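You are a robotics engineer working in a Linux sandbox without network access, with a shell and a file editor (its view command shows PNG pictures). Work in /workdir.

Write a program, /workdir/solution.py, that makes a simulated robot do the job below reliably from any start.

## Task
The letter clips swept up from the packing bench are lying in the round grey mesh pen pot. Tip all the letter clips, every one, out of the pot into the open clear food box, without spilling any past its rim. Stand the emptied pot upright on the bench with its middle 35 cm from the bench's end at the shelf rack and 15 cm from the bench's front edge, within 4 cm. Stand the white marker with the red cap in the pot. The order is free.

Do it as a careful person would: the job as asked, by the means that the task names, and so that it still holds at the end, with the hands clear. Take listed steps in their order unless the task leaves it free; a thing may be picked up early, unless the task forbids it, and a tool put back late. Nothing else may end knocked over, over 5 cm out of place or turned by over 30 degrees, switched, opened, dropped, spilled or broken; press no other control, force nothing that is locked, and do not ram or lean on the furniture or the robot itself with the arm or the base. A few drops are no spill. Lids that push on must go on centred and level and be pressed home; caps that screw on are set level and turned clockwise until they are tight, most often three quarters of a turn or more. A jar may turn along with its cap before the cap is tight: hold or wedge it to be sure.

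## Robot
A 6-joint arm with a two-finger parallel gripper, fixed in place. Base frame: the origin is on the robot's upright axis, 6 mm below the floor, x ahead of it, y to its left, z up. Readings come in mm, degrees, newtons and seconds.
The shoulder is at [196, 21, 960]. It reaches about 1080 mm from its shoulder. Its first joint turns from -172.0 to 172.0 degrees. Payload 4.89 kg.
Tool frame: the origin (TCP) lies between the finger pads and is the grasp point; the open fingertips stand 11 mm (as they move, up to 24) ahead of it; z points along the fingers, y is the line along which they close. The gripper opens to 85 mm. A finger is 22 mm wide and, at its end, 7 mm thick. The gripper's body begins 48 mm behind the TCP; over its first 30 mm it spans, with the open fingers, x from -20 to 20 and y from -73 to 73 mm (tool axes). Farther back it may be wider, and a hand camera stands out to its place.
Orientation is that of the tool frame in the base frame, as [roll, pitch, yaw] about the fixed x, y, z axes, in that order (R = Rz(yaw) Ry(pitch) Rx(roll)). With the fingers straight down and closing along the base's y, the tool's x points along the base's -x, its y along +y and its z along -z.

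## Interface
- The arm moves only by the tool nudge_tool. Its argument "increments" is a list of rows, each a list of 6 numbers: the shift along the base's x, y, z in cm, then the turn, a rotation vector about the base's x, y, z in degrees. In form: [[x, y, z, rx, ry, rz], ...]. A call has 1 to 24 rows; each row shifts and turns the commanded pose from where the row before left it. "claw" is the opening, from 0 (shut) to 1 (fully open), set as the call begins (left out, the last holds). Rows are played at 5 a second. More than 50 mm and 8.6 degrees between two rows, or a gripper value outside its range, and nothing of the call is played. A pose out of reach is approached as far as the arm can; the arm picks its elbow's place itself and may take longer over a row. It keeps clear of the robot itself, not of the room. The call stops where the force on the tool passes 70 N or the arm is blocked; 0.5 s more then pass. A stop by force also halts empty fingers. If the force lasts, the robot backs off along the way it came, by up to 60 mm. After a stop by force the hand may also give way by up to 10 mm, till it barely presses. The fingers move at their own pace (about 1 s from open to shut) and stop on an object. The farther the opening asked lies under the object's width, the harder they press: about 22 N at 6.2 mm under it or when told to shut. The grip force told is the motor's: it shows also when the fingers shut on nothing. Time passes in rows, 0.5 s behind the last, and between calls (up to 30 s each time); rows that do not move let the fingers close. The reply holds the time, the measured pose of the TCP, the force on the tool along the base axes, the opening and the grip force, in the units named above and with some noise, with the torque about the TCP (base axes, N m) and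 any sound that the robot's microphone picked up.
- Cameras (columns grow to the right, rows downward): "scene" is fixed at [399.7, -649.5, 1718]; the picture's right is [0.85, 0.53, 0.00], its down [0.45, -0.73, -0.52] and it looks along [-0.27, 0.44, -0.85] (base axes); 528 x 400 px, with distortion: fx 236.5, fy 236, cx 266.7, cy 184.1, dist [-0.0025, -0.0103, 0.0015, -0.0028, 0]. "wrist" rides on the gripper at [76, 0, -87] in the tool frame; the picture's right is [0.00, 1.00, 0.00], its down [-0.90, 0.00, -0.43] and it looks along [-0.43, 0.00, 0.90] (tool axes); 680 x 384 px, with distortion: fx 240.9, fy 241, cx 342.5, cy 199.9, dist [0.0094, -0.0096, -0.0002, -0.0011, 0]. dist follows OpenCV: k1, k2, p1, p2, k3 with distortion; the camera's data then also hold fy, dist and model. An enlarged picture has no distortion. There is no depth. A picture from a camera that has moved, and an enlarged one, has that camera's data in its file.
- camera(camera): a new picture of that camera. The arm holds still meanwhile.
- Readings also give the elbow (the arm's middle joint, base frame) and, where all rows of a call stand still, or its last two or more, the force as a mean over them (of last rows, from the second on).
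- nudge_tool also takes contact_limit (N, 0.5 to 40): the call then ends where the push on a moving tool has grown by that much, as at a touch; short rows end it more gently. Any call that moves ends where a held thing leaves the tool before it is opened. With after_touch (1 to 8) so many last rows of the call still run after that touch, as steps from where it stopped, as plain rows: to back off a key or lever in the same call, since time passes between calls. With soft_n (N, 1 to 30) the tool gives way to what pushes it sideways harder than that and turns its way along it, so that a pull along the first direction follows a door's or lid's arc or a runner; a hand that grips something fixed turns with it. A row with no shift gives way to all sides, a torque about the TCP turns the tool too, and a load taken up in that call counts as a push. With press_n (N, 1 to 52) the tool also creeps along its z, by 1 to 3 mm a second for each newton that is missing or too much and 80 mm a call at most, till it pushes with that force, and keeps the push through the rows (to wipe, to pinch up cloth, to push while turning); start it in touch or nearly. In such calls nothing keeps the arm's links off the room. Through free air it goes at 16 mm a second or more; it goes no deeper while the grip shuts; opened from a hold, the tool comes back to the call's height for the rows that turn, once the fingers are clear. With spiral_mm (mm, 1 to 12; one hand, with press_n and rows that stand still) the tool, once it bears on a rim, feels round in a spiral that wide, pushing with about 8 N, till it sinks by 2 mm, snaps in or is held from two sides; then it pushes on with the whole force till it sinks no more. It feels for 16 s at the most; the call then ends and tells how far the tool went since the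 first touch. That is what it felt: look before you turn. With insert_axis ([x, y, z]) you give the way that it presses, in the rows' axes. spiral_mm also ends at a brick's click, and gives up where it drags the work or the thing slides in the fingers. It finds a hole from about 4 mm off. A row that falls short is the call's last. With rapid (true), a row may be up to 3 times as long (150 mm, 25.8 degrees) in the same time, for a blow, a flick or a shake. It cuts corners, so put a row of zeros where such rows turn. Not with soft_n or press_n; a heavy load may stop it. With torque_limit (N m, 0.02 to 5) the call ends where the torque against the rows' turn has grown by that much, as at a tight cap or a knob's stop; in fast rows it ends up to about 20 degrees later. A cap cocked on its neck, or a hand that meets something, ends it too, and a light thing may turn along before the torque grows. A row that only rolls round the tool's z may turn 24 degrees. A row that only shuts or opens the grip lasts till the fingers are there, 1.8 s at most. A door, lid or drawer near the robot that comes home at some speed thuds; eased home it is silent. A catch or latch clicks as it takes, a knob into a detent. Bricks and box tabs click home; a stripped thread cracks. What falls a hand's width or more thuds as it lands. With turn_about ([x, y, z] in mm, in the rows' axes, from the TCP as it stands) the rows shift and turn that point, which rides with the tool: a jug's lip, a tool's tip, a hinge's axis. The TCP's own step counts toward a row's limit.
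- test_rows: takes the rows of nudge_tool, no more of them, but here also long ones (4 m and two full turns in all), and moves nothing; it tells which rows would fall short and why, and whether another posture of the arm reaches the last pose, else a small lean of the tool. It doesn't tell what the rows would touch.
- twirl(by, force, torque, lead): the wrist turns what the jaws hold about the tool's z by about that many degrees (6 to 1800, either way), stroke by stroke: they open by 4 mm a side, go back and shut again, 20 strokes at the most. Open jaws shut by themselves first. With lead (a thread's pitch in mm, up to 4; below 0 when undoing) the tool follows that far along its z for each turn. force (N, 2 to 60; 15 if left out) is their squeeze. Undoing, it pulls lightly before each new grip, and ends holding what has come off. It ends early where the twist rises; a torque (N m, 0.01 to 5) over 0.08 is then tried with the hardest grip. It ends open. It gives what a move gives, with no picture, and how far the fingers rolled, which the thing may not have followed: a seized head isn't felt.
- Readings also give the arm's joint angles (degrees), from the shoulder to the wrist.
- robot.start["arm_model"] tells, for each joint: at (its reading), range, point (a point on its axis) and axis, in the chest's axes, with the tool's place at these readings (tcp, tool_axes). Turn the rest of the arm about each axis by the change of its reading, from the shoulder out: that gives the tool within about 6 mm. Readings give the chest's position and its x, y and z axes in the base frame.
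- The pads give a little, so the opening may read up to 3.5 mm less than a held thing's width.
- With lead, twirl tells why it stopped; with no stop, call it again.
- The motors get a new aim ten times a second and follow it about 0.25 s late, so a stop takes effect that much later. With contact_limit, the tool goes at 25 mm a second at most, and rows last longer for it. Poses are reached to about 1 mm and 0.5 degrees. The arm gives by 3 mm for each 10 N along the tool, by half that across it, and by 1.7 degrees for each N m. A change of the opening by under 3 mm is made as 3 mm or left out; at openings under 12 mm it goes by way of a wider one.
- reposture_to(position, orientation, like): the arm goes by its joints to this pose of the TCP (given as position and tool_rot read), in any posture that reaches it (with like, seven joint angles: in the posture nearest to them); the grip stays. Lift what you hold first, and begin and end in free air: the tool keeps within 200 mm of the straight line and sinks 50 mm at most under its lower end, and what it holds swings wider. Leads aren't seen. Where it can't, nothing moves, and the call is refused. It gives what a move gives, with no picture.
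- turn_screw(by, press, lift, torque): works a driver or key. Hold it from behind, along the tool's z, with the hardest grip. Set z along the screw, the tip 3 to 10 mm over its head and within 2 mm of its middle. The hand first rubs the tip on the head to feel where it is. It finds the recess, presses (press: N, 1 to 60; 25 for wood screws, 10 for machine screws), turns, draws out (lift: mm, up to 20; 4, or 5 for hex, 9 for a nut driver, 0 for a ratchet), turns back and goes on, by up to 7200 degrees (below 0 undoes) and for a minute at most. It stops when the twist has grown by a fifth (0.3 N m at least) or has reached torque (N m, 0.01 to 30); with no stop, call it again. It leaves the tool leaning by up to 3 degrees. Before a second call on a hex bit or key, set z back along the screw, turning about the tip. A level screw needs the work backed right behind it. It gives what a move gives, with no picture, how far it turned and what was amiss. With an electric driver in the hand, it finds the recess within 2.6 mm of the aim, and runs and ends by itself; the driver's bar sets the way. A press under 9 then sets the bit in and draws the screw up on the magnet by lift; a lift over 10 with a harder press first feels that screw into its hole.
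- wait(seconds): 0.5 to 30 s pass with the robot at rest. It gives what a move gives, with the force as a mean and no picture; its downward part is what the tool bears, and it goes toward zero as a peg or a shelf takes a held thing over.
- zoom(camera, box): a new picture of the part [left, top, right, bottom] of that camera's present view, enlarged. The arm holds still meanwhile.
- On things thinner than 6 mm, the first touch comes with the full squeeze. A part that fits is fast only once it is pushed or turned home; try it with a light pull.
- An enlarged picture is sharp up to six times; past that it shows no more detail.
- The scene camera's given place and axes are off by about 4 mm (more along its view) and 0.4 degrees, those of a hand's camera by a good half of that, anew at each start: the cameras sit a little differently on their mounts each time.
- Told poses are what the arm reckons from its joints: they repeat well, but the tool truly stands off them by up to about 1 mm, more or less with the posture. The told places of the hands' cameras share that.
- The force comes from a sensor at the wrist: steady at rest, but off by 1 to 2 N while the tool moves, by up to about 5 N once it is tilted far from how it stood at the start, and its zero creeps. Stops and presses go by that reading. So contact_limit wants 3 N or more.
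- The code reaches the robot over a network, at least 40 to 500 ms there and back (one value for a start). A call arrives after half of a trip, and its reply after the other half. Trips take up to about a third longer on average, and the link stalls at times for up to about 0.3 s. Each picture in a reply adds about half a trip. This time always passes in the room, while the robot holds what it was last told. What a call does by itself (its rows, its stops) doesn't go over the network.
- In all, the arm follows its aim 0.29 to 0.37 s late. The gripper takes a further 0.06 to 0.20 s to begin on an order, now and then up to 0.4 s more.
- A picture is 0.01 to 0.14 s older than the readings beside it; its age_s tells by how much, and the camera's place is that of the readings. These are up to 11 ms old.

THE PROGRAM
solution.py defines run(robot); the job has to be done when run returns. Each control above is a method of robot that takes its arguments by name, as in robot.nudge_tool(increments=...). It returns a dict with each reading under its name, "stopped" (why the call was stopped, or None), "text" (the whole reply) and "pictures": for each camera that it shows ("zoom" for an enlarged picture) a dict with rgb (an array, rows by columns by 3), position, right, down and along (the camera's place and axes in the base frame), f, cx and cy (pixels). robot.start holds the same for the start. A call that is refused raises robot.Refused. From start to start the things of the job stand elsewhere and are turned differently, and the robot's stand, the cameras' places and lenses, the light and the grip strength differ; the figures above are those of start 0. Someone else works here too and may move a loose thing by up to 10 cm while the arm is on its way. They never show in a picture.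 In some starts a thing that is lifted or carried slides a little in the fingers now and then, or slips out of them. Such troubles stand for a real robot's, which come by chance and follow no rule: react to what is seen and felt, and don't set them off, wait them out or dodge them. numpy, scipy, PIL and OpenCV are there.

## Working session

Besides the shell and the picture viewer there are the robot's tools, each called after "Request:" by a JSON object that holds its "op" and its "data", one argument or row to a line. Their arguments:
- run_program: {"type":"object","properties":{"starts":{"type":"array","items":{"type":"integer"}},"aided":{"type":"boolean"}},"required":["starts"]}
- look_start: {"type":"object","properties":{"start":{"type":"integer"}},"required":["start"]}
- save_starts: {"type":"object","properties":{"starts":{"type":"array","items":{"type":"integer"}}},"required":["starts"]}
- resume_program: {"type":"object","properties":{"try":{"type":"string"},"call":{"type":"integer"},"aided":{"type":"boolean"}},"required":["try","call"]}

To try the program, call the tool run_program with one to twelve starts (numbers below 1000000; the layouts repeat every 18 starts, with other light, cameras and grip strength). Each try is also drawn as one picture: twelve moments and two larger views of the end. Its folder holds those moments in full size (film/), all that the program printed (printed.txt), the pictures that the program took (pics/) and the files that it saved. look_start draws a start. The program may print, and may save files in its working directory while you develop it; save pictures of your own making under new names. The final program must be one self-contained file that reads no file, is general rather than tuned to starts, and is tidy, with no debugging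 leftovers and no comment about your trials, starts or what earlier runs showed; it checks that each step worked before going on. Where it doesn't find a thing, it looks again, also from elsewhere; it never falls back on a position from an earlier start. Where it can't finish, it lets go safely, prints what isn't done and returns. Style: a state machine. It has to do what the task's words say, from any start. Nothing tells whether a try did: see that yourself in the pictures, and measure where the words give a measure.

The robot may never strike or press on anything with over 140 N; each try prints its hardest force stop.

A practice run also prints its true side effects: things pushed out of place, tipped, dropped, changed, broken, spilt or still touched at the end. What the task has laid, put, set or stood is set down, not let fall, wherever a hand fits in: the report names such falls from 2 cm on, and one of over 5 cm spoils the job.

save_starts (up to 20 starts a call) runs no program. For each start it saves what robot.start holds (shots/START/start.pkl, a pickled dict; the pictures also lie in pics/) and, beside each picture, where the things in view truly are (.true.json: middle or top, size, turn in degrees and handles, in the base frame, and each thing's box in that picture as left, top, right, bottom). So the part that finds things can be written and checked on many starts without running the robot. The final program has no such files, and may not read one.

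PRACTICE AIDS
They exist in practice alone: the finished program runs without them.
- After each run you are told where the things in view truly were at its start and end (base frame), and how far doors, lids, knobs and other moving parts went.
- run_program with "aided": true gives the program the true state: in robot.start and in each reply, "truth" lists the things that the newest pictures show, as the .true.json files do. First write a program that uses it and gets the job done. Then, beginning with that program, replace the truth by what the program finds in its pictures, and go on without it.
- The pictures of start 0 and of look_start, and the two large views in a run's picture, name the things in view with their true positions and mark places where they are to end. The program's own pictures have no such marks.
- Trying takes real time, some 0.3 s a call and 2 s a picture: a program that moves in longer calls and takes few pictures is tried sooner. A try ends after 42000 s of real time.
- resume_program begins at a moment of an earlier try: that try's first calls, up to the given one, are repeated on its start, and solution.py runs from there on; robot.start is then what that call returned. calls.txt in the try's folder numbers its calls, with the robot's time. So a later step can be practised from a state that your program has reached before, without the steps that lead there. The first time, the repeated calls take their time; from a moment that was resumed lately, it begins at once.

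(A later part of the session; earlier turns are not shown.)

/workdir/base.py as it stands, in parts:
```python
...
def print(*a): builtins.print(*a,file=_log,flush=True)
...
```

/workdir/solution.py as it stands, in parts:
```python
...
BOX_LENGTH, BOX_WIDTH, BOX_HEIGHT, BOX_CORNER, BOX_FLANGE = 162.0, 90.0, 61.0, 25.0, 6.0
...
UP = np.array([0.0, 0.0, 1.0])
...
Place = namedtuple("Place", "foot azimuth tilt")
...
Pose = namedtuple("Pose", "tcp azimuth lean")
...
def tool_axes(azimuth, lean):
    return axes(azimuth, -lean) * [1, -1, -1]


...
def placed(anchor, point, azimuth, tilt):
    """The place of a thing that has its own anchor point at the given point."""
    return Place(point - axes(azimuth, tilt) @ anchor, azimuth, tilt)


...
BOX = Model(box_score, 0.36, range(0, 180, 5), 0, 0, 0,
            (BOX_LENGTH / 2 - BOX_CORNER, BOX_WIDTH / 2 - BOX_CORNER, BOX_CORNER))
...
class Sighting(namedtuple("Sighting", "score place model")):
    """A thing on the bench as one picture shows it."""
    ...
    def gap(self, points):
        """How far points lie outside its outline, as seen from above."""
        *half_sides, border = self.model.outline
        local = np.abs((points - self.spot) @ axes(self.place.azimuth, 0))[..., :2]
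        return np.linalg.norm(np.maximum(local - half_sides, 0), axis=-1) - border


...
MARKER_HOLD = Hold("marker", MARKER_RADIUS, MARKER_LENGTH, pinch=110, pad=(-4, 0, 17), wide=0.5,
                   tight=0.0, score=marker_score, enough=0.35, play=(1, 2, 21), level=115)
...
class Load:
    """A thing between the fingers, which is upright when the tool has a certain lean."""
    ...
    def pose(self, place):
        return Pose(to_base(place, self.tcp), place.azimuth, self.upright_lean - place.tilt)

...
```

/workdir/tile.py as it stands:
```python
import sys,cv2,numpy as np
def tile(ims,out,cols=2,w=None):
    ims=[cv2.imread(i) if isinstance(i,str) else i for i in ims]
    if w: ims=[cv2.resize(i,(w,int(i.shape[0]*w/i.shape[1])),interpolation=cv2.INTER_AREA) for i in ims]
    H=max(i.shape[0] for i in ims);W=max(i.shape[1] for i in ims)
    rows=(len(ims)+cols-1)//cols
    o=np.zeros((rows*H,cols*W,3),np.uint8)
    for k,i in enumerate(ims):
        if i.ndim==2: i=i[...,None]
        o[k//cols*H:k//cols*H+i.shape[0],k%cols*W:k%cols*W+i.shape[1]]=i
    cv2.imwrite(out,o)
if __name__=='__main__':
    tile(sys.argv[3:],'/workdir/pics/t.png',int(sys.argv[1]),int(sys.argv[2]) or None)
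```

Request:
{"op": "run_program", "data": {
  "starts": [63,64,65,66,67,68,69,70,71,72,73,74]
}}

```text
start 63: the program ran to its end; ended at 146 s after 69 calls; force stops 0; side effects: none; picture: runs/032_start63/film.png
truly, at the start (base frame, mm): pen pot middle [613.0, -249.0, 954.0], turned 12.0 degrees; food box middle [625.0, -81.0, 935.0], turned 140.0 degrees; letter clip middle [613.0, -247.0, 915.0], turned 12.0 degrees; letter clip middle [613.0, -247.0, 927.0], turned 12.0 degrees; letter clip middle [613.0, -247.0, 940.0], turned 12.0 degrees; packing bench top [900.0, -194.0, 905.0], turned -83.0 degrees; marker pen middle [836.0, 81.0, 914.0], turned 7.0 degrees
truly, at the end (base frame, mm): pen pot middle [589.0, 215.0, 954.0], turned 51.0 degrees; food box middle [625.0, -80.0, 935.0], turned 140.0 degrees; letter clip middle [658.0, -106.0, 915.0], turned -169.0 degrees; letter clip middle [604.0, -82.0, 931.0], turned -75.0 degrees; letter clip middle [585.0, -58.0, 927.0], turned -29.0 degrees; packing bench top [900.0, -194.0, 905.0], turned -83.0 degrees; marker pen middle [589.0, 215.0, 968.0], turned 82.0 degrees; marker cap middle [589.0, 216.0, 1020.0], turned 82.0 degrees; clip tail middle [591.0, -57.0, 925.0], turned to -0.0 degrees (shut 0.0, open 22.0); clip tail middle [607.0, -82.0, 937.0], turned to -0.0 degrees (shut 0.0, open 22.0); cleaning cloth middle [807.0, 399.0, 917.0], its own corners [[721.0, 456.0, 908.0], [719.0, 442.0, 914.0], [711.0, 442.0, 919.0], [729.0, 458.0, 925.0]], 28% lying open; top drawer middle [684.0, 223.0, 775.0], slid to 0.0 (shut 0.0, open 475.0); clip tail middle [657.0, -102.0, 920.0], turned to -0.0 degrees (shut 0.0, open 22.0)
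truly, parts that move: clip tail turns from 0 (shut) to 22 (open) degrees: -0 at the start, -0 to -0 on the way, -0 at the end; top drawer slides from 0 (shut) to 475 (open) mm: 0 at the start, 0 to 0 on the way, 0 at the end; second drawer slides from 0 (shut) to 475 (open) mm: 0 at the start, 0 to 0 on the way, 0 at the end; kitchen scale tare button slides from 0 (shut) to 2 (open) mm: -0 at the start, -0 to -0 on the way, -0 at the end; clip tail turns from 0 (shut) to 22 (open) degrees: -0 at the start, -0 to -0 on the way, -0 at the end; clip tail turns from 0 (shut) to 22 (open) degrees: -0 at the start, -0 to -0 on the way, -0 at the end; clip tail turns from 0 (shut) to 22 (open) degrees: -0 at the start, -0 to -0 on the way, -0 at the end
The job is done.

start 64: the program ran to its end; ended at 179 s after 85 calls; force stops 0; side effects: none; picture: runs/032_start64/film.png
truly, at the start (base frame, mm): pen pot middle [539.0, -391.0, 955.0], turned -145.0 degrees; food box middle [584.0, -209.0, 936.0], turned -39.0 degrees; letter clip middle [541.0, -392.0, 915.0], turned -145.0 degrees; letter clip middle [541.0, -392.0, 928.0], turned -145.0 degrees; letter clip middle [541.0, -392.0, 941.0], turned -145.0 degrees; packing bench top [917.0, -338.0, 906.0], turned -92.0 degrees; marker pen middle [896.0, -57.0, 915.0], turned -2.0 degrees
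truly, at the end (base frame, mm): pen pot middle [670.0, 121.0, 955.0], turned -64.0 degrees; food box middle [583.0, -207.0, 936.0], turned -40.0 degrees; letter clip middle [590.0, -224.0, 928.0], turned 123.0 degrees; letter clip middle [610.0, -212.0, 917.0], turned 63.0 degrees; letter clip middle [554.0, -186.0, 917.0], turned 32.0 degrees; packing bench top [917.0, -338.0, 906.0], turned -92.0 degrees; marker pen middle [669.0, 122.0, 969.0], turned 71.0 degrees; marker cap middle [669.0, 123.0, 1021.0], turned 71.0 degrees; cleaning cloth middle [916.0, 262.0, 918.0], its own corners [[840.0, 332.0, 909.0], [836.0, 318.0, 914.0], [829.0, 320.0, 920.0], [849.0, 332.0, 926.0]], 28% lying open; top drawer middle [768.0, 107.0, 776.0], slid to 0.0 (shut 0.0, open 475.0); clip tail middle [552.0, -182.0, 911.0], turned to -0.0 degrees (shut 0.0, open 22.0); clip tail middle [607.0, -210.0, 911.0], turned to -0.0 degrees (shut 0.0, open 22.0); clip tail middle [588.0, -223.0, 922.0], turned to -0.0 degrees (shut 0.0, open 22.0)
truly, parts that move: clip tail turns from 0 (shut) to 22 (open) degrees: -0 at the start, -0 to -0 on the way, -0 at the end; clip tail turns from 0 (shut) to 22 (open) degrees: -0 at the start, -0 to -0 on the way, -0 at the end; clip tail turns from 0 (shut) to 22 (open) degrees: -0 at the start, -0 to -0 on the way, -0 at the end; clip tail turns from 0 (shut) to 22 (open) degrees: -0 at the start, -0 to -0 on the way, -0 at the end; top drawer slides from 0 (shut) to 475 (open) mm: 0 at the start, 0 to 0 on the way, 0 at the end; second drawer slides from 0 (shut) to 475 (open) mm: 0 at the start, 0 to 0 on the way, 0 at the end; kitchen scale tare button slides from 0 (shut) to 2 (open) mm: -0 at the start, -0 to -0 on the way, -0 at the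 end; clip tail turns from 0 (shut) to 22 (open) degrees: -0 at the start, -0 to -0 on the way, -0 at the end
Setback in place_pot: the pot slipped out of the fingers
The job is done.

start 65: the program ran to its end; ended at 178 s after 71 calls; force stops 0; side effects: none; picture: runs/032_start65/film.png
truly, at the start (base frame, mm): pen pot middle [538.0, -358.0, 957.0], turned -163.0 degrees; food box middle [743.0, -3.0, 939.0], turned -75.0 degrees; letter clip middle [538.0, -360.0, 931.0], turned -163.0 degrees; letter clip middle [538.0, -360.0, 944.0], turned -163.0 degrees; packing bench top [874.0, -295.0, 908.0], turned -91.0 degrees; marker pen middle [847.0, -14.0, 917.0], turned -1.0 degrees
truly, at the end (base frame, mm): pen pot middle [618.0, 159.0, 957.0], turned 175.0 degrees; food box middle [743.0, -3.0, 939.0], turned -75.0 degrees; letter clip middle [740.0, -16.0, 930.0], turned -32.0 degrees; letter clip middle [732.0, 13.0, 918.0], turned 149.0 degrees; letter clip middle [742.0, -38.0, 930.0], turned -34.0 degrees; packing bench top [874.0, -295.0, 908.0], turned -91.0 degrees; marker pen middle [619.0, 159.0, 972.0], turned 71.0 degrees; marker cap middle [619.0, 160.0, 1024.0], turned 71.0 degrees; clip tail middle [734.0, 16.0, 923.0], turned to -0.0 degrees (shut 0.0, open 22.0); clip tail middle [740.0, -10.0, 929.0], turned to -0.0 degrees (shut 0.0, open 22.0); clip tail middle [741.0, -32.0, 928.0], turned to -0.0 degrees (shut 0.0, open 22.0); cleaning cloth middle [860.0, 305.0, 921.0], its own corners [[782.0, 373.0, 911.0], [778.0, 359.0, 917.0], [771.0, 361.0, 923.0], [790.0, 374.0, 929.0]], 28% lying open; top drawer middle [715.0, 147.0, 778.0], slid to 0.0 (shut 0.0, open 475.0)
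truly, parts that move: clip tail turns from 0 (shut) to 22 (open) degrees: -0 at the start, -0 to -0 on the way, -0 at the end; clip tail turns from 0 (shut) to 22 (open) degrees: -0 at the start, -0 to -0 on the way, -0 at the end; clip tail turns from 0 (shut) to 22 (open) degrees: -0 at the start, -0 to -0 on the way, -0 at the end; clip tail turns from 0 (shut) to 22 (open) degrees: -0 at the start, -0 to -0 on the way, -0 at the end; top drawer slides from 0 (shut) to 475 (open) mm: 0 at the start, 0 to 0 on the way, 0 at the end; second drawer slides from 0 (shut) to 475 (open) mm: 0 at the start, 0 to 0 on the way, 0 at the end; kitchen scale tare button slides from 0 (shut) to 2 (open) mm: -0 at the start, -0 to -0 on the way, -0 at the end; clip tail turns from 0 (shut) to 22 (open) degrees: -0 at the start, -0 to -0 on the way, -0 at the end
The job is done.

start 66: the program ran to its end; ended at 178 s after 70 calls; force stops 0; side effects: none; picture: runs/032_start66/film.png
truly, at the start (base frame, mm): pen pot middle [663.0, -373.0, 957.0], turned 89.0 degrees; food box middle [578.0, 19.0, 938.0], turned -177.0 degrees; letter clip middle [661.0, -373.0, 918.0], turned 89.0 degrees; letter clip middle [661.0, -373.0, 931.0], turned 89.0 degrees; letter clip middle [662.0, -373.0, 944.0], turned 89.0 degrees; packing bench top [901.0, -323.0, 908.0], turned -93.0 degrees; marker pen middle [886.0, -41.0, 917.0], turned -3.0 degrees
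truly, at the end (base frame, mm): pen pot middle [666.0, 145.0, 957.0], turned 129.0 degrees; food box middle [577.0, 19.0, 938.0], turned -176.0 degrees; letter clip middle [614.0, 26.0, 919.0], turned -64.0 degrees; letter clip middle [564.0, 26.0, 926.0], turned -82.0 degrees; letter clip middle [531.0, 17.0, 918.0], turned -82.0 degrees; packing bench top [901.0, -323.0, 908.0], turned -93.0 degrees; marker pen middle [665.0, 147.0, 972.0], turned 74.0 degrees; marker cap middle [665.0, 148.0, 1024.0], turned 74.0 degrees; clip tail middle [563.0, 26.0, 932.0], turned to -0.0 degrees (shut 0.0, open 22.0); clip tail middle [618.0, 27.0, 914.0], turned to -0.0 degrees (shut 0.0, open 22.0); clip tail middle [527.0, 16.0, 923.0], turned to -0.0 degrees (shut 0.0, open 22.0); cleaning cloth middle [913.0, 277.0, 921.0], its own corners [[838.0, 349.0, 911.0], [834.0, 335.0, 917.0], [827.0, 336.0, 923.0], [847.0, 349.0, 929.0]], 28% lying open; top drawer middle [761.0, 125.0, 778.0], slid to 0.0 (shut 0.0, open 475.0)
truly, parts that move: clip tail turns from 0 (shut) to 22 (open) degrees: -0 at the start, -0 to -0 on the way, -0 at the end; top drawer slides from 0 (shut) to 475 (open) mm: 0 at the start, 0 to 0 on the way, 0 at the end; second drawer slides from 0 (shut) to 475 (open) mm: 0 at the start, 0 to 0 on the way, 0 at the end; kitchen scale tare button slides from 0 (shut) to 2 (open) mm: -0 at the start, -0 to -0 on the way, -0 at the end; clip tail turns from 0 (shut) to 22 (open) degrees: -0 at the start, -0 to -0 on the way, -0 at the end; clip tail turns from 0 (shut) to 22 (open) degrees: -0 at the start, -0 to -0 on the way, -0 at the end; clip tail turns from 0 (shut) to 22 (open) degrees: -0 at the start, -0 to -0 on the way, -0 at the end
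The job is done.

start 67: the program ran to its end; ended at 148 s after 69 calls; force stops 0; side effects: none; picture: runs/032_start67/film.png
truly, at the start (base frame, mm): pen pot middle [679.0, -460.0, 964.0], turned 36.0 degrees; food box middle [653.0, -66.0, 945.0], turned 166.0 degrees; letter clip middle [678.0, -459.0, 950.0], turned 36.0 degrees; packing bench top [921.0, -285.0, 915.0], turned -87.0 degrees; marker pen middle [875.0, -6.0, 924.0], turned 3.0 degrees
truly, at the end (base frame, mm): pen pot middle [638.0, 151.0, 964.0], turned 84.0 degrees; food box middle [652.0, -66.0, 945.0], turned 166.0 degrees; letter clip middle [692.0, -75.0, 926.0], turned -27.0 degrees; letter clip middle [625.0, -52.0, 941.0], turned -107.0 degrees; letter clip middle [599.0, -58.0, 941.0], turned 118.0 degrees; packing bench top [921.0, -285.0, 915.0], turned -87.0 degrees; marker pen middle [634.0, 153.0, 978.0], turned 71.0 degrees; marker cap middle [634.0, 154.0, 1030.0], turned 71.0 degrees; clip tail middle [630.0, -54.0, 945.0], turned to -0.0 degrees (shut 0.0, open 22.0); clip tail middle [604.0, -55.0, 937.0], turned to -0.0 degrees (shut 0.0, open 22.0); clip tail middle [694.0, -71.0, 920.0], turned to -0.0 degrees (shut 0.0, open 22.0); cleaning cloth middle [865.0, 313.0, 927.0], its own corners [[783.0, 375.0, 918.0], [780.0, 361.0, 923.0], [773.0, 362.0, 929.0], [792.0, 376.0, 935.0]], 28% lying open; top drawer middle [732.0, 145.0, 785.0], slid to 0.0 (shut 0.0, open 475.0)
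truly, parts that move: clip tail turns from 0 (shut) to 22 (open) degrees: -0 at the start, -0 to -0 on the way, -0 at the end; top drawer slides from 0 (shut) to 475 (open) mm: 0 at the start, 0 to 0 on the way, 0 at the end; second drawer slides from 0 (shut) to 475 (open) mm: 0 at the start, 0 to 0 on the way, 0 at the end; kitchen scale tare button slides from 0 (shut) to 2 (open) mm: -0 at the start, -0 to -0 on the way, -0 at the end; clip tail turns from 0 (shut) to 22 (open) degrees: -0 at the start, -0 to -0 on the way, -0 at the end; clip tail turns from 0 (shut) to 22 (open) degrees: -0 at the start, -0 to -0 on the way, -0 at the end; clip tail turns from 0 (shut) to 22 (open) degrees: -0 at the start, -0 to -0 on the way, -0 at the end
The job is done.

start 68: the program ran to its end; ended at 160 s after 70 calls; force stops 0; side effects: none; picture: runs/032_start68/film.png
truly, at the start (base frame, mm): pen pot middle [680.0, -187.0, 951.0], turned 148.0 degrees; food box middle [598.0, -20.0, 932.0], turned -178.0 degrees; letter clip middle [679.0, -188.0, 912.0], turned 148.0 degrees; letter clip middle [679.0, -188.0, 925.0], turned 148.0 degrees; letter clip middle [679.0, -188.0, 937.0], turned 148.0 degrees; packing bench top [945.0, -276.0, 902.0], turned -89.0 degrees; marker pen middle [911.0, 4.0, 911.0], turned 1.0 degrees
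truly, at the end (base frame, mm): pen pot middle [678.0, 172.0, 951.0], turned -178.0 degrees; food box middle [598.0, -20.0, 932.0], turned -179.0 degrees; letter clip middle [601.0, -35.0, 918.0], turned 86.0 degrees; letter clip middle [553.0, -31.0, 925.0], turned 149.0 degrees; letter clip middle [591.0, -4.0, 913.0], turned -94.0 degrees; packing bench top [945.0, -276.0, 902.0], turned -89.0 degrees; marker pen middle [674.0, 173.0, 966.0], turned 72.0 degrees; marker cap middle [675.0, 174.0, 1018.0], turned 72.0 degrees; clip tail middle [605.0, -38.0, 923.0], turned to -0.0 degrees (shut 0.0, open 22.0); clip tail middle [556.0, -26.0, 926.0], turned to -0.0 degrees (shut 0.0, open 22.0); cleaning cloth middle [916.0, 324.0, 914.0], its own corners [[836.0, 390.0, 905.0], [833.0, 376.0, 911.0], [826.0, 377.0, 916.0], [845.0, 390.0, 923.0]], 28% lying open; top drawer middle [775.0, 162.0, 772.0], slid to 0.0 (shut 0.0, open 475.0)
truly, parts that move: clip tail turns from 0 (shut) to 22 (open) degrees: -0 at the start, -0 to -0 on the way, -0 at the end; top drawer slides from 0 (shut) to 475 (open) mm: 0 at the start, 0 to 0 on the way, 0 at the end; second drawer slides from 0 (shut) to 475 (open) mm: 0 at the start, 0 to 0 on the way, 0 at the end; clip tail turns from 0 (shut) to 22 (open) degrees: -0 at the start, -0 to -0 on the way, -0 at the end; clip tail turns from 0 (shut) to 22 (open) degrees: -0 at the start, -0 to -0 on the way, -0 at the end; kitchen scale tare button slides from 0 (shut) to 2 (open) mm: -0 at the start, -0 to -0 on the way, -0 at the end; clip tail turns from 0 (shut) to 22 (open) degrees: -0 at the start, -0 to -0 on the way, -0 at the end; clip tail turns from 0 (shut) to 22 (open) degrees: -0 at the start, -0 to -0 on the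 way, -0 at the end
The job is done.

start 69: the program ran to its end; ended at 204 s after 82 calls; force stops 0; side effects: none; picture: runs/032_start69/film.png
truly, at the start (base frame, mm): pen pot middle [656.0, -497.0, 953.0], turned 83.0 degrees; food box middle [566.0, -111.0, 934.0], turned -152.0 degrees; letter clip middle [654.0, -497.0, 914.0], turned 83.0 degrees; letter clip middle [654.0, -497.0, 926.0], turned 83.0 degrees; letter clip middle [654.0, -497.0, 939.0], turned 83.0 degrees; packing bench top [872.0, -366.0, 904.0], turned -90.0 degrees; marker pen middle [844.0, -85.0, 913.0], turned 0.0 degrees; clip tail middle [658.0, -498.0, 944.0], turned to -0.0 degrees (shut 0.0, open 22.0)
truly, at the end (base frame, mm): pen pot middle [614.0, 84.0, 953.0], turned 52.0 degrees; food box middle [565.0, -111.0, 934.0], turned -152.0 degrees; letter clip middle [584.0, -124.0, 925.0], turned -21.0 degrees; letter clip middle [553.0, -100.0, 914.0], turned -68.0 degrees; letter clip middle [537.0, -139.0, 914.0], turned -79.0 degrees; packing bench top [872.0, -366.0, 904.0], turned -90.0 degrees; marker pen middle [613.0, 85.0, 967.0], turned 107.0 degrees; marker cap middle [612.0, 86.0, 1019.0], turned 107.0 degrees; clip tail middle [549.0, -101.0, 920.0], turned to -0.0 degrees (shut 0.0, open 22.0); clip tail middle [585.0, -118.0, 925.0], turned to -0.0 degrees (shut 0.0, open 22.0); clip tail middle [533.0, -140.0, 919.0], turned to -0.0 degrees (shut 0.0, open 22.0); cleaning cloth middle [856.0, 234.0, 916.0], its own corners [[778.0, 302.0, 907.0], [774.0, 288.0, 913.0], [767.0, 289.0, 918.0], [786.0, 302.0, 924.0]], 28% lying open; top drawer middle [711.0, 75.0, 774.0], slid to 0.0 (shut 0.0, open 475.0)
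truly, parts that move: clip tail turns from 0 (shut) to 22 (open) degrees: -0 at the start, -0 to -0 on the way, -0 at the end; top drawer slides from 0 (shut) to 475 (open) mm: 0 at the start, 0 to 0 on the way, 0 at the end; second drawer slides from 0 (shut) to 475 (open) mm: 0 at the start, 0 to 0 on the way, 0 at the end; kitchen scale tare button slides from 0 (shut) to 2 (open) mm: -0 at the start, -0 to -0 on the way, -0 at the end; clip tail turns from 0 (shut) to 22 (open) degrees: -0 at the start, -0 to -0 on the way, -0 at the end; clip tail turns from 0 (shut) to 22 (open) degrees: -0 at the start, -0 to -0 on the way, -0 at the end; clip tail turns from 0 (shut) to 22 (open) degrees: -0 at the start, -0 to -0 on the way, -0 at the end
Setback in take_marker: the marker slipped out of the fingers
The job is done.

start 70: the program ran to its end; ended at 161 s after 70 calls; force stops 0; side effects: none; picture: runs/032_start70/film.png
truly, at the start (base frame, mm): pen pot middle [612.0, -334.0, 949.0], turned 4.0 degrees; food box middle [692.0, -26.0, 930.0], turned 63.0 degrees; letter clip middle [612.0, -332.0, 910.0], turned 4.0 degrees; letter clip middle [612.0, -332.0, 923.0], turned 4.0 degrees; letter clip middle [612.0, -332.0, 935.0], turned 4.0 degrees; packing bench top [841.0, -340.0, 900.0], turned -95.0 degrees; marker pen middle [834.0, -58.0, 909.0], turned -5.0 degrees; clip tail middle [612.0, -336.0, 941.0], turned to -0.0 degrees (shut 0.0, open 22.0)
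truly, at the end (base frame, mm): pen pot middle [618.0, 131.0, 949.0], turned -25.0 degrees; food box middle [692.0, -26.0, 930.0], turned 64.0 degrees; letter clip middle [685.0, -29.0, 911.0], turned 73.0 degrees; letter clip middle [699.0, 2.0, 911.0], turned 73.0 degrees; letter clip middle [670.0, -63.0, 911.0], turned 62.0 degrees; packing bench top [841.0, -340.0, 900.0], turned -95.0 degrees; marker pen middle [614.0, 133.0, 964.0], turned 73.0 degrees; marker cap middle [614.0, 134.0, 1016.0], turned 73.0 degrees; clip tail middle [666.0, -61.0, 906.0], turned to -0.0 degrees (shut 0.0, open 22.0); cleaning cloth middle [869.0, 260.0, 912.0], its own corners [[797.0, 333.0, 903.0], [792.0, 319.0, 909.0], [785.0, 321.0, 915.0], [805.0, 333.0, 921.0]], 28% lying open; top drawer middle [714.0, 112.0, 770.0], slid to 0.0 (shut 0.0, open 475.0)
truly, parts that move: clip tail turns from 0 (shut) to 22 (open) degrees: -0 at the start, -0 to -0 on the way, -0 at the end; top drawer slides from 0 (shut) to 475 (open) mm: 0 at the start, 0 to 0 on the way, 0 at the end; second drawer slides from 0 (shut) to 475 (open) mm: 0 at the start, 0 to 0 on the way, 0 at the end; kitchen scale tare button slides from 0 (shut) to 2 (open) mm: -0 at the start, -0 to -0 on the way, -0 at the end; clip tail turns from 0 (shut) to 22 (open) degrees: -0 at the start, -0 to -0 on the way, -0 at the end; clip tail turns from 0 (shut) to 22 (open) degrees: -0 at the start, -0 to -0 on the way, -0 at the end; clip tail turns from 0 (shut) to 22 (open) degrees: -0 at the start, -0 to -0 on the way, -0 at the end
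The job is done.

start 71: the program ran to its end; ended at 170 s after 70 calls; force stops 0; side effects: none; picture: runs/032_start71/film.png
truly, at the start (base frame, mm): pen pot middle [565.0, -412.0, 961.0], turned 0.0 degrees; food box middle [526.0, -163.0, 942.0], turned 179.0 degrees; letter clip middle [565.0, -410.0, 922.0], turned 0.0 degrees; letter clip middle [565.0, -410.0, 934.0], turned 0.0 degrees; letter clip middle [565.0, -410.0, 947.0], turned 0.0 degrees; packing bench top [846.0, -447.0, 912.0], turned -96.0 degrees; marker pen middle [847.0, -165.0, 921.0], turned -6.0 degrees
truly, at the end (base frame, mm): pen pot middle [636.0, 29.0, 961.0], turned 40.0 degrees; food box middle [524.0, -160.0, 942.0], turned 179.0 degrees; letter clip middle [520.0, -167.0, 923.0], turned -103.0 degrees; letter clip middle [483.0, -159.0, 938.0], turned -109.0 degrees; letter clip middle [471.0, -150.0, 939.0], turned -107.0 degrees; packing bench top [846.0, -447.0, 912.0], turned -96.0 degrees; marker pen middle [635.0, 31.0, 975.0], turned 61.0 degrees; marker cap middle [636.0, 32.0, 1027.0], turned 61.0 degrees; clip tail middle [486.0, -160.0, 944.0], turned to -0.0 degrees (shut 0.0, open 22.0); clip tail middle [524.0, -168.0, 918.0], turned to -0.0 degrees (shut 0.0, open 22.0); clip tail middle [468.0, -149.0, 933.0], turned to -0.0 degrees (shut 0.0, open 22.0); cleaning cloth middle [892.0, 151.0, 924.0], its own corners [[821.0, 227.0, 915.0], [816.0, 213.0, 921.0], [809.0, 216.0, 926.0], [830.0, 227.0, 933.0]], 28% lying open; top drawer middle [732.0, 8.0, 782.0], slid to 0.0 (shut 0.0, open 475.0)
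truly, parts that move: clip tail turns from 0 (shut) to 22 (open) degrees: -0 at the start, -0 to -0 on the way, -0 at the end; kitchen scale tare button slides from 0 (shut) to 2 (open) mm: -0 at the start, -0 to -0 on the way, -0 at the end; top drawer slides from 0 (shut) to 475 (open) mm: 0 at the start, 0 to 0 on the way, 0 at the end; second drawer slides from 0 (shut) to 475 (open) mm: 0 at the start, 0 to 0 on the way, 0 at the end; clip tail turns from 0 (shut) to 22 (open) degrees: -0 at the start, -0 to -0 on the way, -0 at the end; clip tail turns from 0 (shut) to 22 (open) degrees: -0 at the start, -0 to -0 on the way, -0 at the end; clip tail turns from 0 (shut) to 22 (open) degrees: -0 at the start, -0 to -0 on the way, -0 at the end
The job is done.

start 72: the program ran to its end; ended at 182 s after 70 calls; force stops 0; side effects: none; picture: runs/032_start72/film.png
truly, at the start (base frame, mm): pen pot middle [529.0, -483.0, 955.0], turned 94.0 degrees; food box middle [630.0, -1.0, 937.0], turned -27.0 degrees; letter clip middle [527.0, -483.0, 916.0], turned 94.0 degrees; letter clip middle [527.0, -483.0, 929.0], turned 94.0 degrees; letter clip middle [527.0, -483.0, 942.0], turned 94.0 degrees; packing bench top [845.0, -325.0, 907.0], turned -93.0 degrees; marker pen middle [828.0, -43.0, 915.0], turned -3.0 degrees
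truly, at the end (base frame, mm): pen pot middle [605.0, 136.0, 955.0], turned 152.0 degrees; food box middle [629.0, -1.0, 937.0], turned -27.0 degrees; letter clip middle [653.0, -27.0, 916.0], turned -130.0 degrees; letter clip middle [602.0, 0.0, 925.0], turned -140.0 degrees; letter clip middle [591.0, 23.0, 916.0], turned -52.0 degrees; packing bench top [845.0, -325.0, 907.0], turned -93.0 degrees; marker pen middle [602.0, 137.0, 970.0], turned 73.0 degrees; marker cap middle [603.0, 138.0, 1022.0], turned 73.0 degrees; clip tail middle [601.0, 1.0, 931.0], turned to -0.0 degrees (shut 0.0, open 22.0); clip tail middle [588.0, 21.0, 922.0], turned to -0.0 degrees (shut 0.0, open 22.0); clip tail middle [650.0, -24.0, 922.0], turned to -0.0 degrees (shut 0.0, open 22.0); cleaning cloth middle [852.0, 275.0, 919.0], its own corners [[777.0, 346.0, 909.0], [773.0, 332.0, 915.0], [765.0, 334.0, 921.0], [786.0, 346.0, 927.0]], 28% lying open; top drawer middle [702.0, 122.0, 776.0], slid to 0.0 (shut 0.0, open 475.0)
truly, parts that move: clip tail turns from 0 (shut) to 22 (open) degrees: -0 at the start, -0 to -0 on the way, -0 at the end; top drawer slides from 0 (shut) to 475 (open) mm: 0 at the start, 0 to 0 on the way, 0 at the end; second drawer slides from 0 (shut) to 475 (open) mm: 0 at the start, 0 to 0 on the way, 0 at the end; kitchen scale tare button slides from 0 (shut) to 2 (open) mm: -0 at the start, -0 to -0 on the way, -0 at the end; clip tail turns from 0 (shut) to 22 (open) degrees: -0 at the start, -0 to -0 on the way, -0 at the end; clip tail turns from 0 (shut) to 22 (open) degrees: -0 at the start, -0 to -0 on the way, -0 at the end; clip tail turns from 0 (shut) to 22 (open) degrees: -0 at the start, -0 to -0 on the way, -0 at the end
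The job is done.

start 73: the program ran to its end; ended at 369 s after 191 calls; force stops 0; side effects: none; picture: runs/032_start73/film.png
truly, at the start (base frame, mm): pen pot middle [694.0, -364.0, 952.0], turned 90.0 degrees; food box middle [699.0, -177.0, 934.0], turned -64.0 degrees; letter clip middle [692.0, -364.0, 913.0], turned 90.0 degrees; packing bench top [906.0, -334.0, 903.0], turned -91.0 degrees; marker pen middle [884.0, -52.0, 912.0], turned -1.0 degrees
truly, at the end (base frame, mm): pen pot middle [661.0, 116.0, 952.0], turned 128.0 degrees; food box middle [686.0, -181.0, 934.0], turned -55.0 degrees; letter clip middle [674.0, -191.0, 917.0], turned -140.0 degrees; letter clip middle [696.0, -166.0, 920.0], turned -143.0 degrees; letter clip middle [659.0, -144.0, 913.0], turned -144.0 degrees; packing bench top [906.0, -334.0, 903.0], turned -91.0 degrees; marker pen middle [775.0, -68.0, 912.0], turned 169.0 degrees; clip tail middle [694.0, -164.0, 926.0], turned to -0.0 degrees (shut 0.0, open 22.0); marker cap middle [764.0, -119.0, 912.0], turned 169.0 degrees; clip tail middle [677.0, -193.0, 912.0], turned to -0.0 degrees (shut 0.0, open 22.0); clip tail middle [657.0, -141.0, 918.0], turned to -0.0 degrees (shut 0.0, open 22.0); kitchen scale tare button middle [821.0, -296.0, 922.0], slid to -0.0 (shut 0.0, open 2.0); kitchen scale middle [909.0, -244.0, 912.0], turned -91.0 degrees; taped box of rice middle [828.0, -462.0, 929.0], turned -88.0 degrees; order slip middle [1123.0, -141.0, 1039.0], its own corners [[1096.0, -118.0, 930.0], [1086.0, -174.0, 929.0], [1163.0, -164.0, 1144.0], [1167.0, -106.0, 1144.0]], 40% lying open; taped box of noodles middle [958.0, -465.0, 929.0], turned -95.0 degrees
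truly, parts that move: clip tail turns from 0 (shut) to 22 (open) degrees: -0 at the start, -0 to -0 on the way, -0 at the end; top drawer slides from 0 (shut) to 475 (open) mm: 0 at the start, 0 to 0 on the way, 0 at the end; second drawer slides from 0 (shut) to 475 (open) mm: 0 at the start, 0 to 0 on the way, 0 at the end; kitchen scale tare button slides from 0 (shut) to 2 (open) mm: -0 at the start, -0 to -0 on the way, -0 at the end; clip tail turns from 0 (shut) to 22 (open) degrees: -0 at the start, -0 to -0 on the way, -0 at the end; clip tail turns from 0 (shut) to 22 (open) degrees: -0 at the start, -0 to -0 on the way, -0 at the end; clip tail turns from 0 (shut) to 22 (open) degrees: -0 at the start, -0 to -0 on the way, -0 at the end; clip tail turns from 0 (shut) to 22 (open) degrees: -0 at the start, -0 to -0 on the way, -0 at the end
Setback in take_marker: the marker slipped out of the fingers
Setback in take_marker: the marker slipped out of the fingers
Setback in take_marker: the fingers missed the marker
Setback in take_marker: the fingers missed the marker
Setback in take_marker: the fingers missed the marker
Setback in take_marker: the fingers missed the marker
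Setback in take_marker: the fingers missed the marker
Setback in take_marker: the fingers missed the marker
Setback in take_marker: the fingers missed the marker
Setback in take_marker: the fingers missed the marker
Setback in take_marker: the fingers missed the marker
Setback in take_marker: the fingers missed the marker
Giving up: too many attempts at take_marker
Not done: standing the marker in the pot

start 74: the program ran to its end; ended at 147 s after 69 calls; force stops 0; side effects: none; picture: runs/032_start74/film.png
truly, at the start (base frame, mm): pen pot middle [666.0, -471.0, 954.0], turned 95.0 degrees; food box middle [654.0, -95.0, 935.0], turned -14.0 degrees; letter clip middle [664.0, -472.0, 940.0], turned 95.0 degrees; packing bench top [874.0, -355.0, 905.0], turned -91.0 degrees; marker pen middle [849.0, -74.0, 914.0], turned -1.0 degrees
truly, at the end (base frame, mm): pen pot middle [623.0, 96.0, 954.0], turned 148.0 degrees; food box middle [652.0, -96.0, 935.0], turned -14.0 degrees; letter clip middle [678.0, -108.0, 931.0], turned -66.0 degrees; letter clip middle [632.0, -97.0, 927.0], turned -110.0 degrees; letter clip middle [611.0, -89.0, 915.0], turned -113.0 degrees; packing bench top [874.0, -355.0, 905.0], turned -91.0 degrees; marker pen middle [621.0, 98.0, 968.0], turned 67.0 degrees; marker cap middle [622.0, 99.0, 1020.0], turned 67.0 degrees; clip tail middle [628.0, -96.0, 933.0], turned to -0.0 degrees (shut 0.0, open 22.0); clip tail middle [608.0, -87.0, 920.0], turned to -0.0 degrees (shut 0.0, open 22.0); clip tail middle [673.0, -110.0, 927.0], turned to -0.0 degrees (shut 0.0, open 22.0); cleaning cloth middle [865.0, 245.0, 917.0], its own corners [[788.0, 314.0, 908.0], [784.0, 299.0, 914.0],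 [777.0, 301.0, 919.0], [797.0, 314.0, 925.0]], 28% lying open; top drawer middle [719.0, 88.0, 775.0], slid to 0.0 (shut 0.0, open 475.0)
truly, parts that move: clip tail turns from 0 (shut) to 22 (open) degrees: -0 at the start, -0 to -0 on the way, -0 at the end; top drawer slides from 0 (shut) to 475 (open) mm: 0 at the start, 0 to 0 on the way, 0 at the end; second drawer slides from 0 (shut) to 475 (open) mm: 0 at the start, 0 to 0 on the way, 0 at the end; kitchen scale tare button slides from 0 (shut) to 2 (open) mm: -0 at the start, -0 to -0 on the way, -0 at the end; clip tail turns from 0 (shut) to 22 (open) degrees: -0 at the start, -0 to -0 on the way, -0 at the end; clip tail turns from 0 (shut) to 22 (open) degrees: -0 at the start, -0 to -0 on the way, -0 at the end; clip tail turns from 0 (shut) to 22 (open) degrees: -0 at the start, -0 to -0 on the way, -0 at the end
The job is done.
```

```bash
cd /workdir && python3 - <<'E'
import glob,cv2,numpy as np,json
from tile import tile
f=sorted(glob.glob('runs/032_start73/pics/*wrist.png')); print(len(f),[x[-13:-10] for x in f[14:]])
tile([cv2.imread(f[i]) for i in (17,19,20,-1)],'pics/t.png',2)
E
grep wait runs/032_start73/calls.txt | tr '\n' ';'
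```

```text
39 ['059', '061', '066', '076', '081', '091', '095', '105', '109', '119', '123', '132', '137', '146', '150', '159', '164', '173', '177', '186', '190', '199', '204', '213', '217']
58 135.1 s wait;70 156.3 s wait;80 172.1 s wait;92 193.1 s wait;104 214.6 s wait;116 235.4 s wait;128 256.6 s wait;140 277.8 s wait;152 299.4 s wait;164 320.6 s wait;176 341.9 s wait;188 362.8 s wait;
```

View /workdir/pics/t.png

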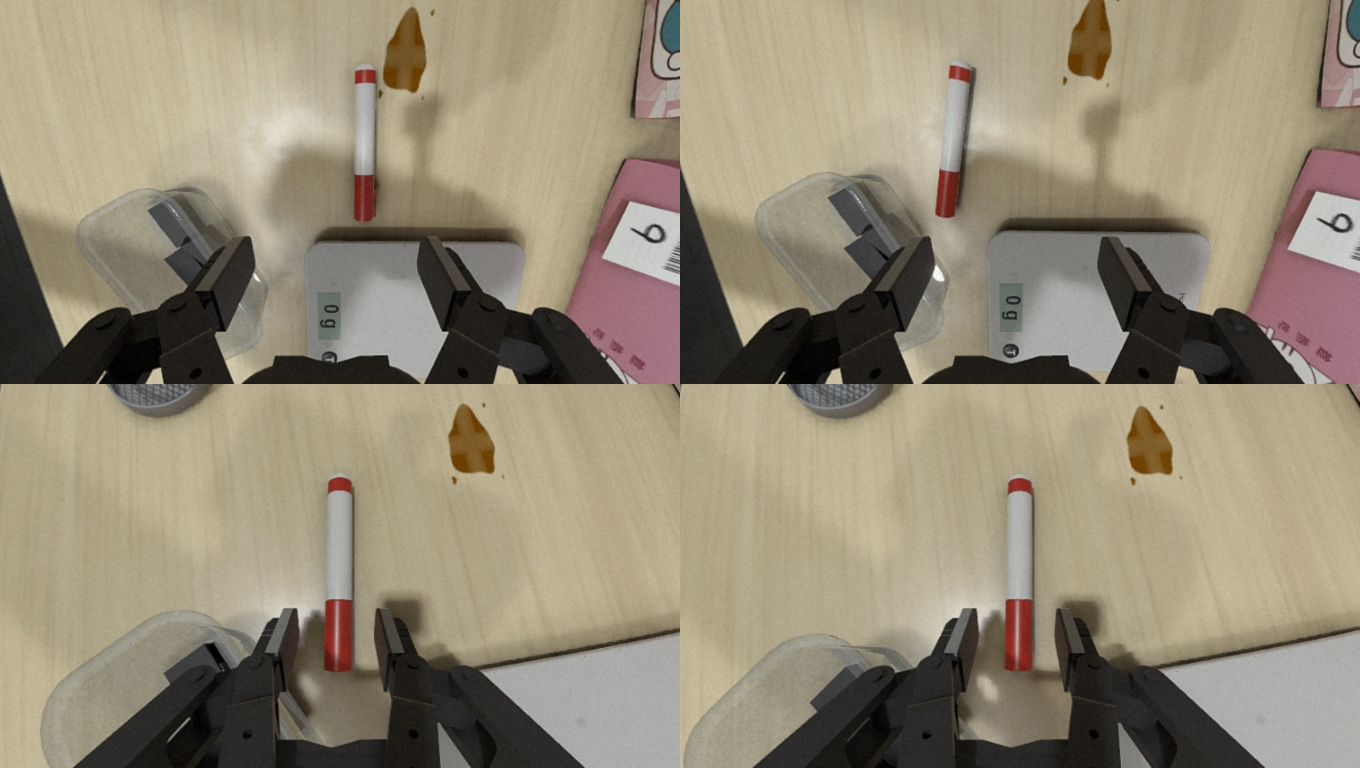

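```bash
cd /workdir && cp solution.py solution_032.py && cat > t1.py <<'E'
exec(open('solution.py').read())
def ov(box,pose,K):
    b=Sighting(0,Place(np.r_[box[:2],0.],box[2],0),BOX)
    P=pose.tcp+K@tool_axes(pose.azimuth,pose.lean).T
    return np.minimum(-b.gap(P),BOX_HEIGHT-P[:,2]).max()
cases=[('43 blocked',(707,-5,64),(811.2,-65.2,37)),('43 just free',(701,2,58),(811.8,-64.2,37)),('73 blocked',(699,-177,-64),(773.5,-75.5,79)),('73 blocked',(686,-181,-55),(773.5,-75.5,79)),
('47 free',(743,-3,-75),(845.8,-21.4,90)),('41 free',(731,-27,3),(871,-39.6,90)),('39 free',(703,-64,-88),(819.2,-98.3,83)),('52 free',(692,-25,64),(832,-64,85)),('43 free',(707,-5,64),(831.9,-27.1,91))]
for name,prof in (('a',[(30,20),(48,-22),(58,-35),(68,-48),(68,-78)]),('b',[(30,20),(45,-20),(55,-35),(64,-50),(64,-70)])):
    K=np.array([(x,s*y,z) for x in (-20,0,20) for s in (-1,1) for y,z in prof]); print(name)
    for n,box,m in cases:
        pl=placed(67*UP,np.r_[m[:2],9.],m[2],-90)
        print(' ',n,[round(ov(box,Load(MARKER_HOLD._replace(pinch=p),l-90).pose(pl),K)) for p,l in ((110,35),(67,0),(120,0),(12,0))])
    print('  contact',ov((707,-5,64),Pose(np.array([772.5,-94.4,49]),37,35),K))
E
python3 t1.py
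```

```text
a
  43 blocked [15, -13, 0, -32]
  43 just free [8, -15, -5, -35]
  73 blocked [19, -16, 13, -71]
  73 blocked [15, -31, 0, -84]
  47 free [-1, 1, 4, -4]
  41 free [-29, 0, -10, -2]
  39 free [-14, -10, -8, -13]
  52 free [-56, -26, -45, -13]
  43 free [-44, -13, -30, 0]
  contact 2.8734290900038246
b
  43 blocked [12, -15, 0, -36]
  43 just free [6, -19, -8, -39]
  73 blocked [19, -17, 11, -71]
  73 blocked [13, -33, 0, -85]
  47 free [-3, 0, 1, -7]
  41 free [-30, -3, -12, -5]
  39 free [-17, -13, -11, -15]
  52 free [-60, -30, -49, -16]
  43 free [-48, -15, -33, -2]
  contact -0.3204023689686295
```

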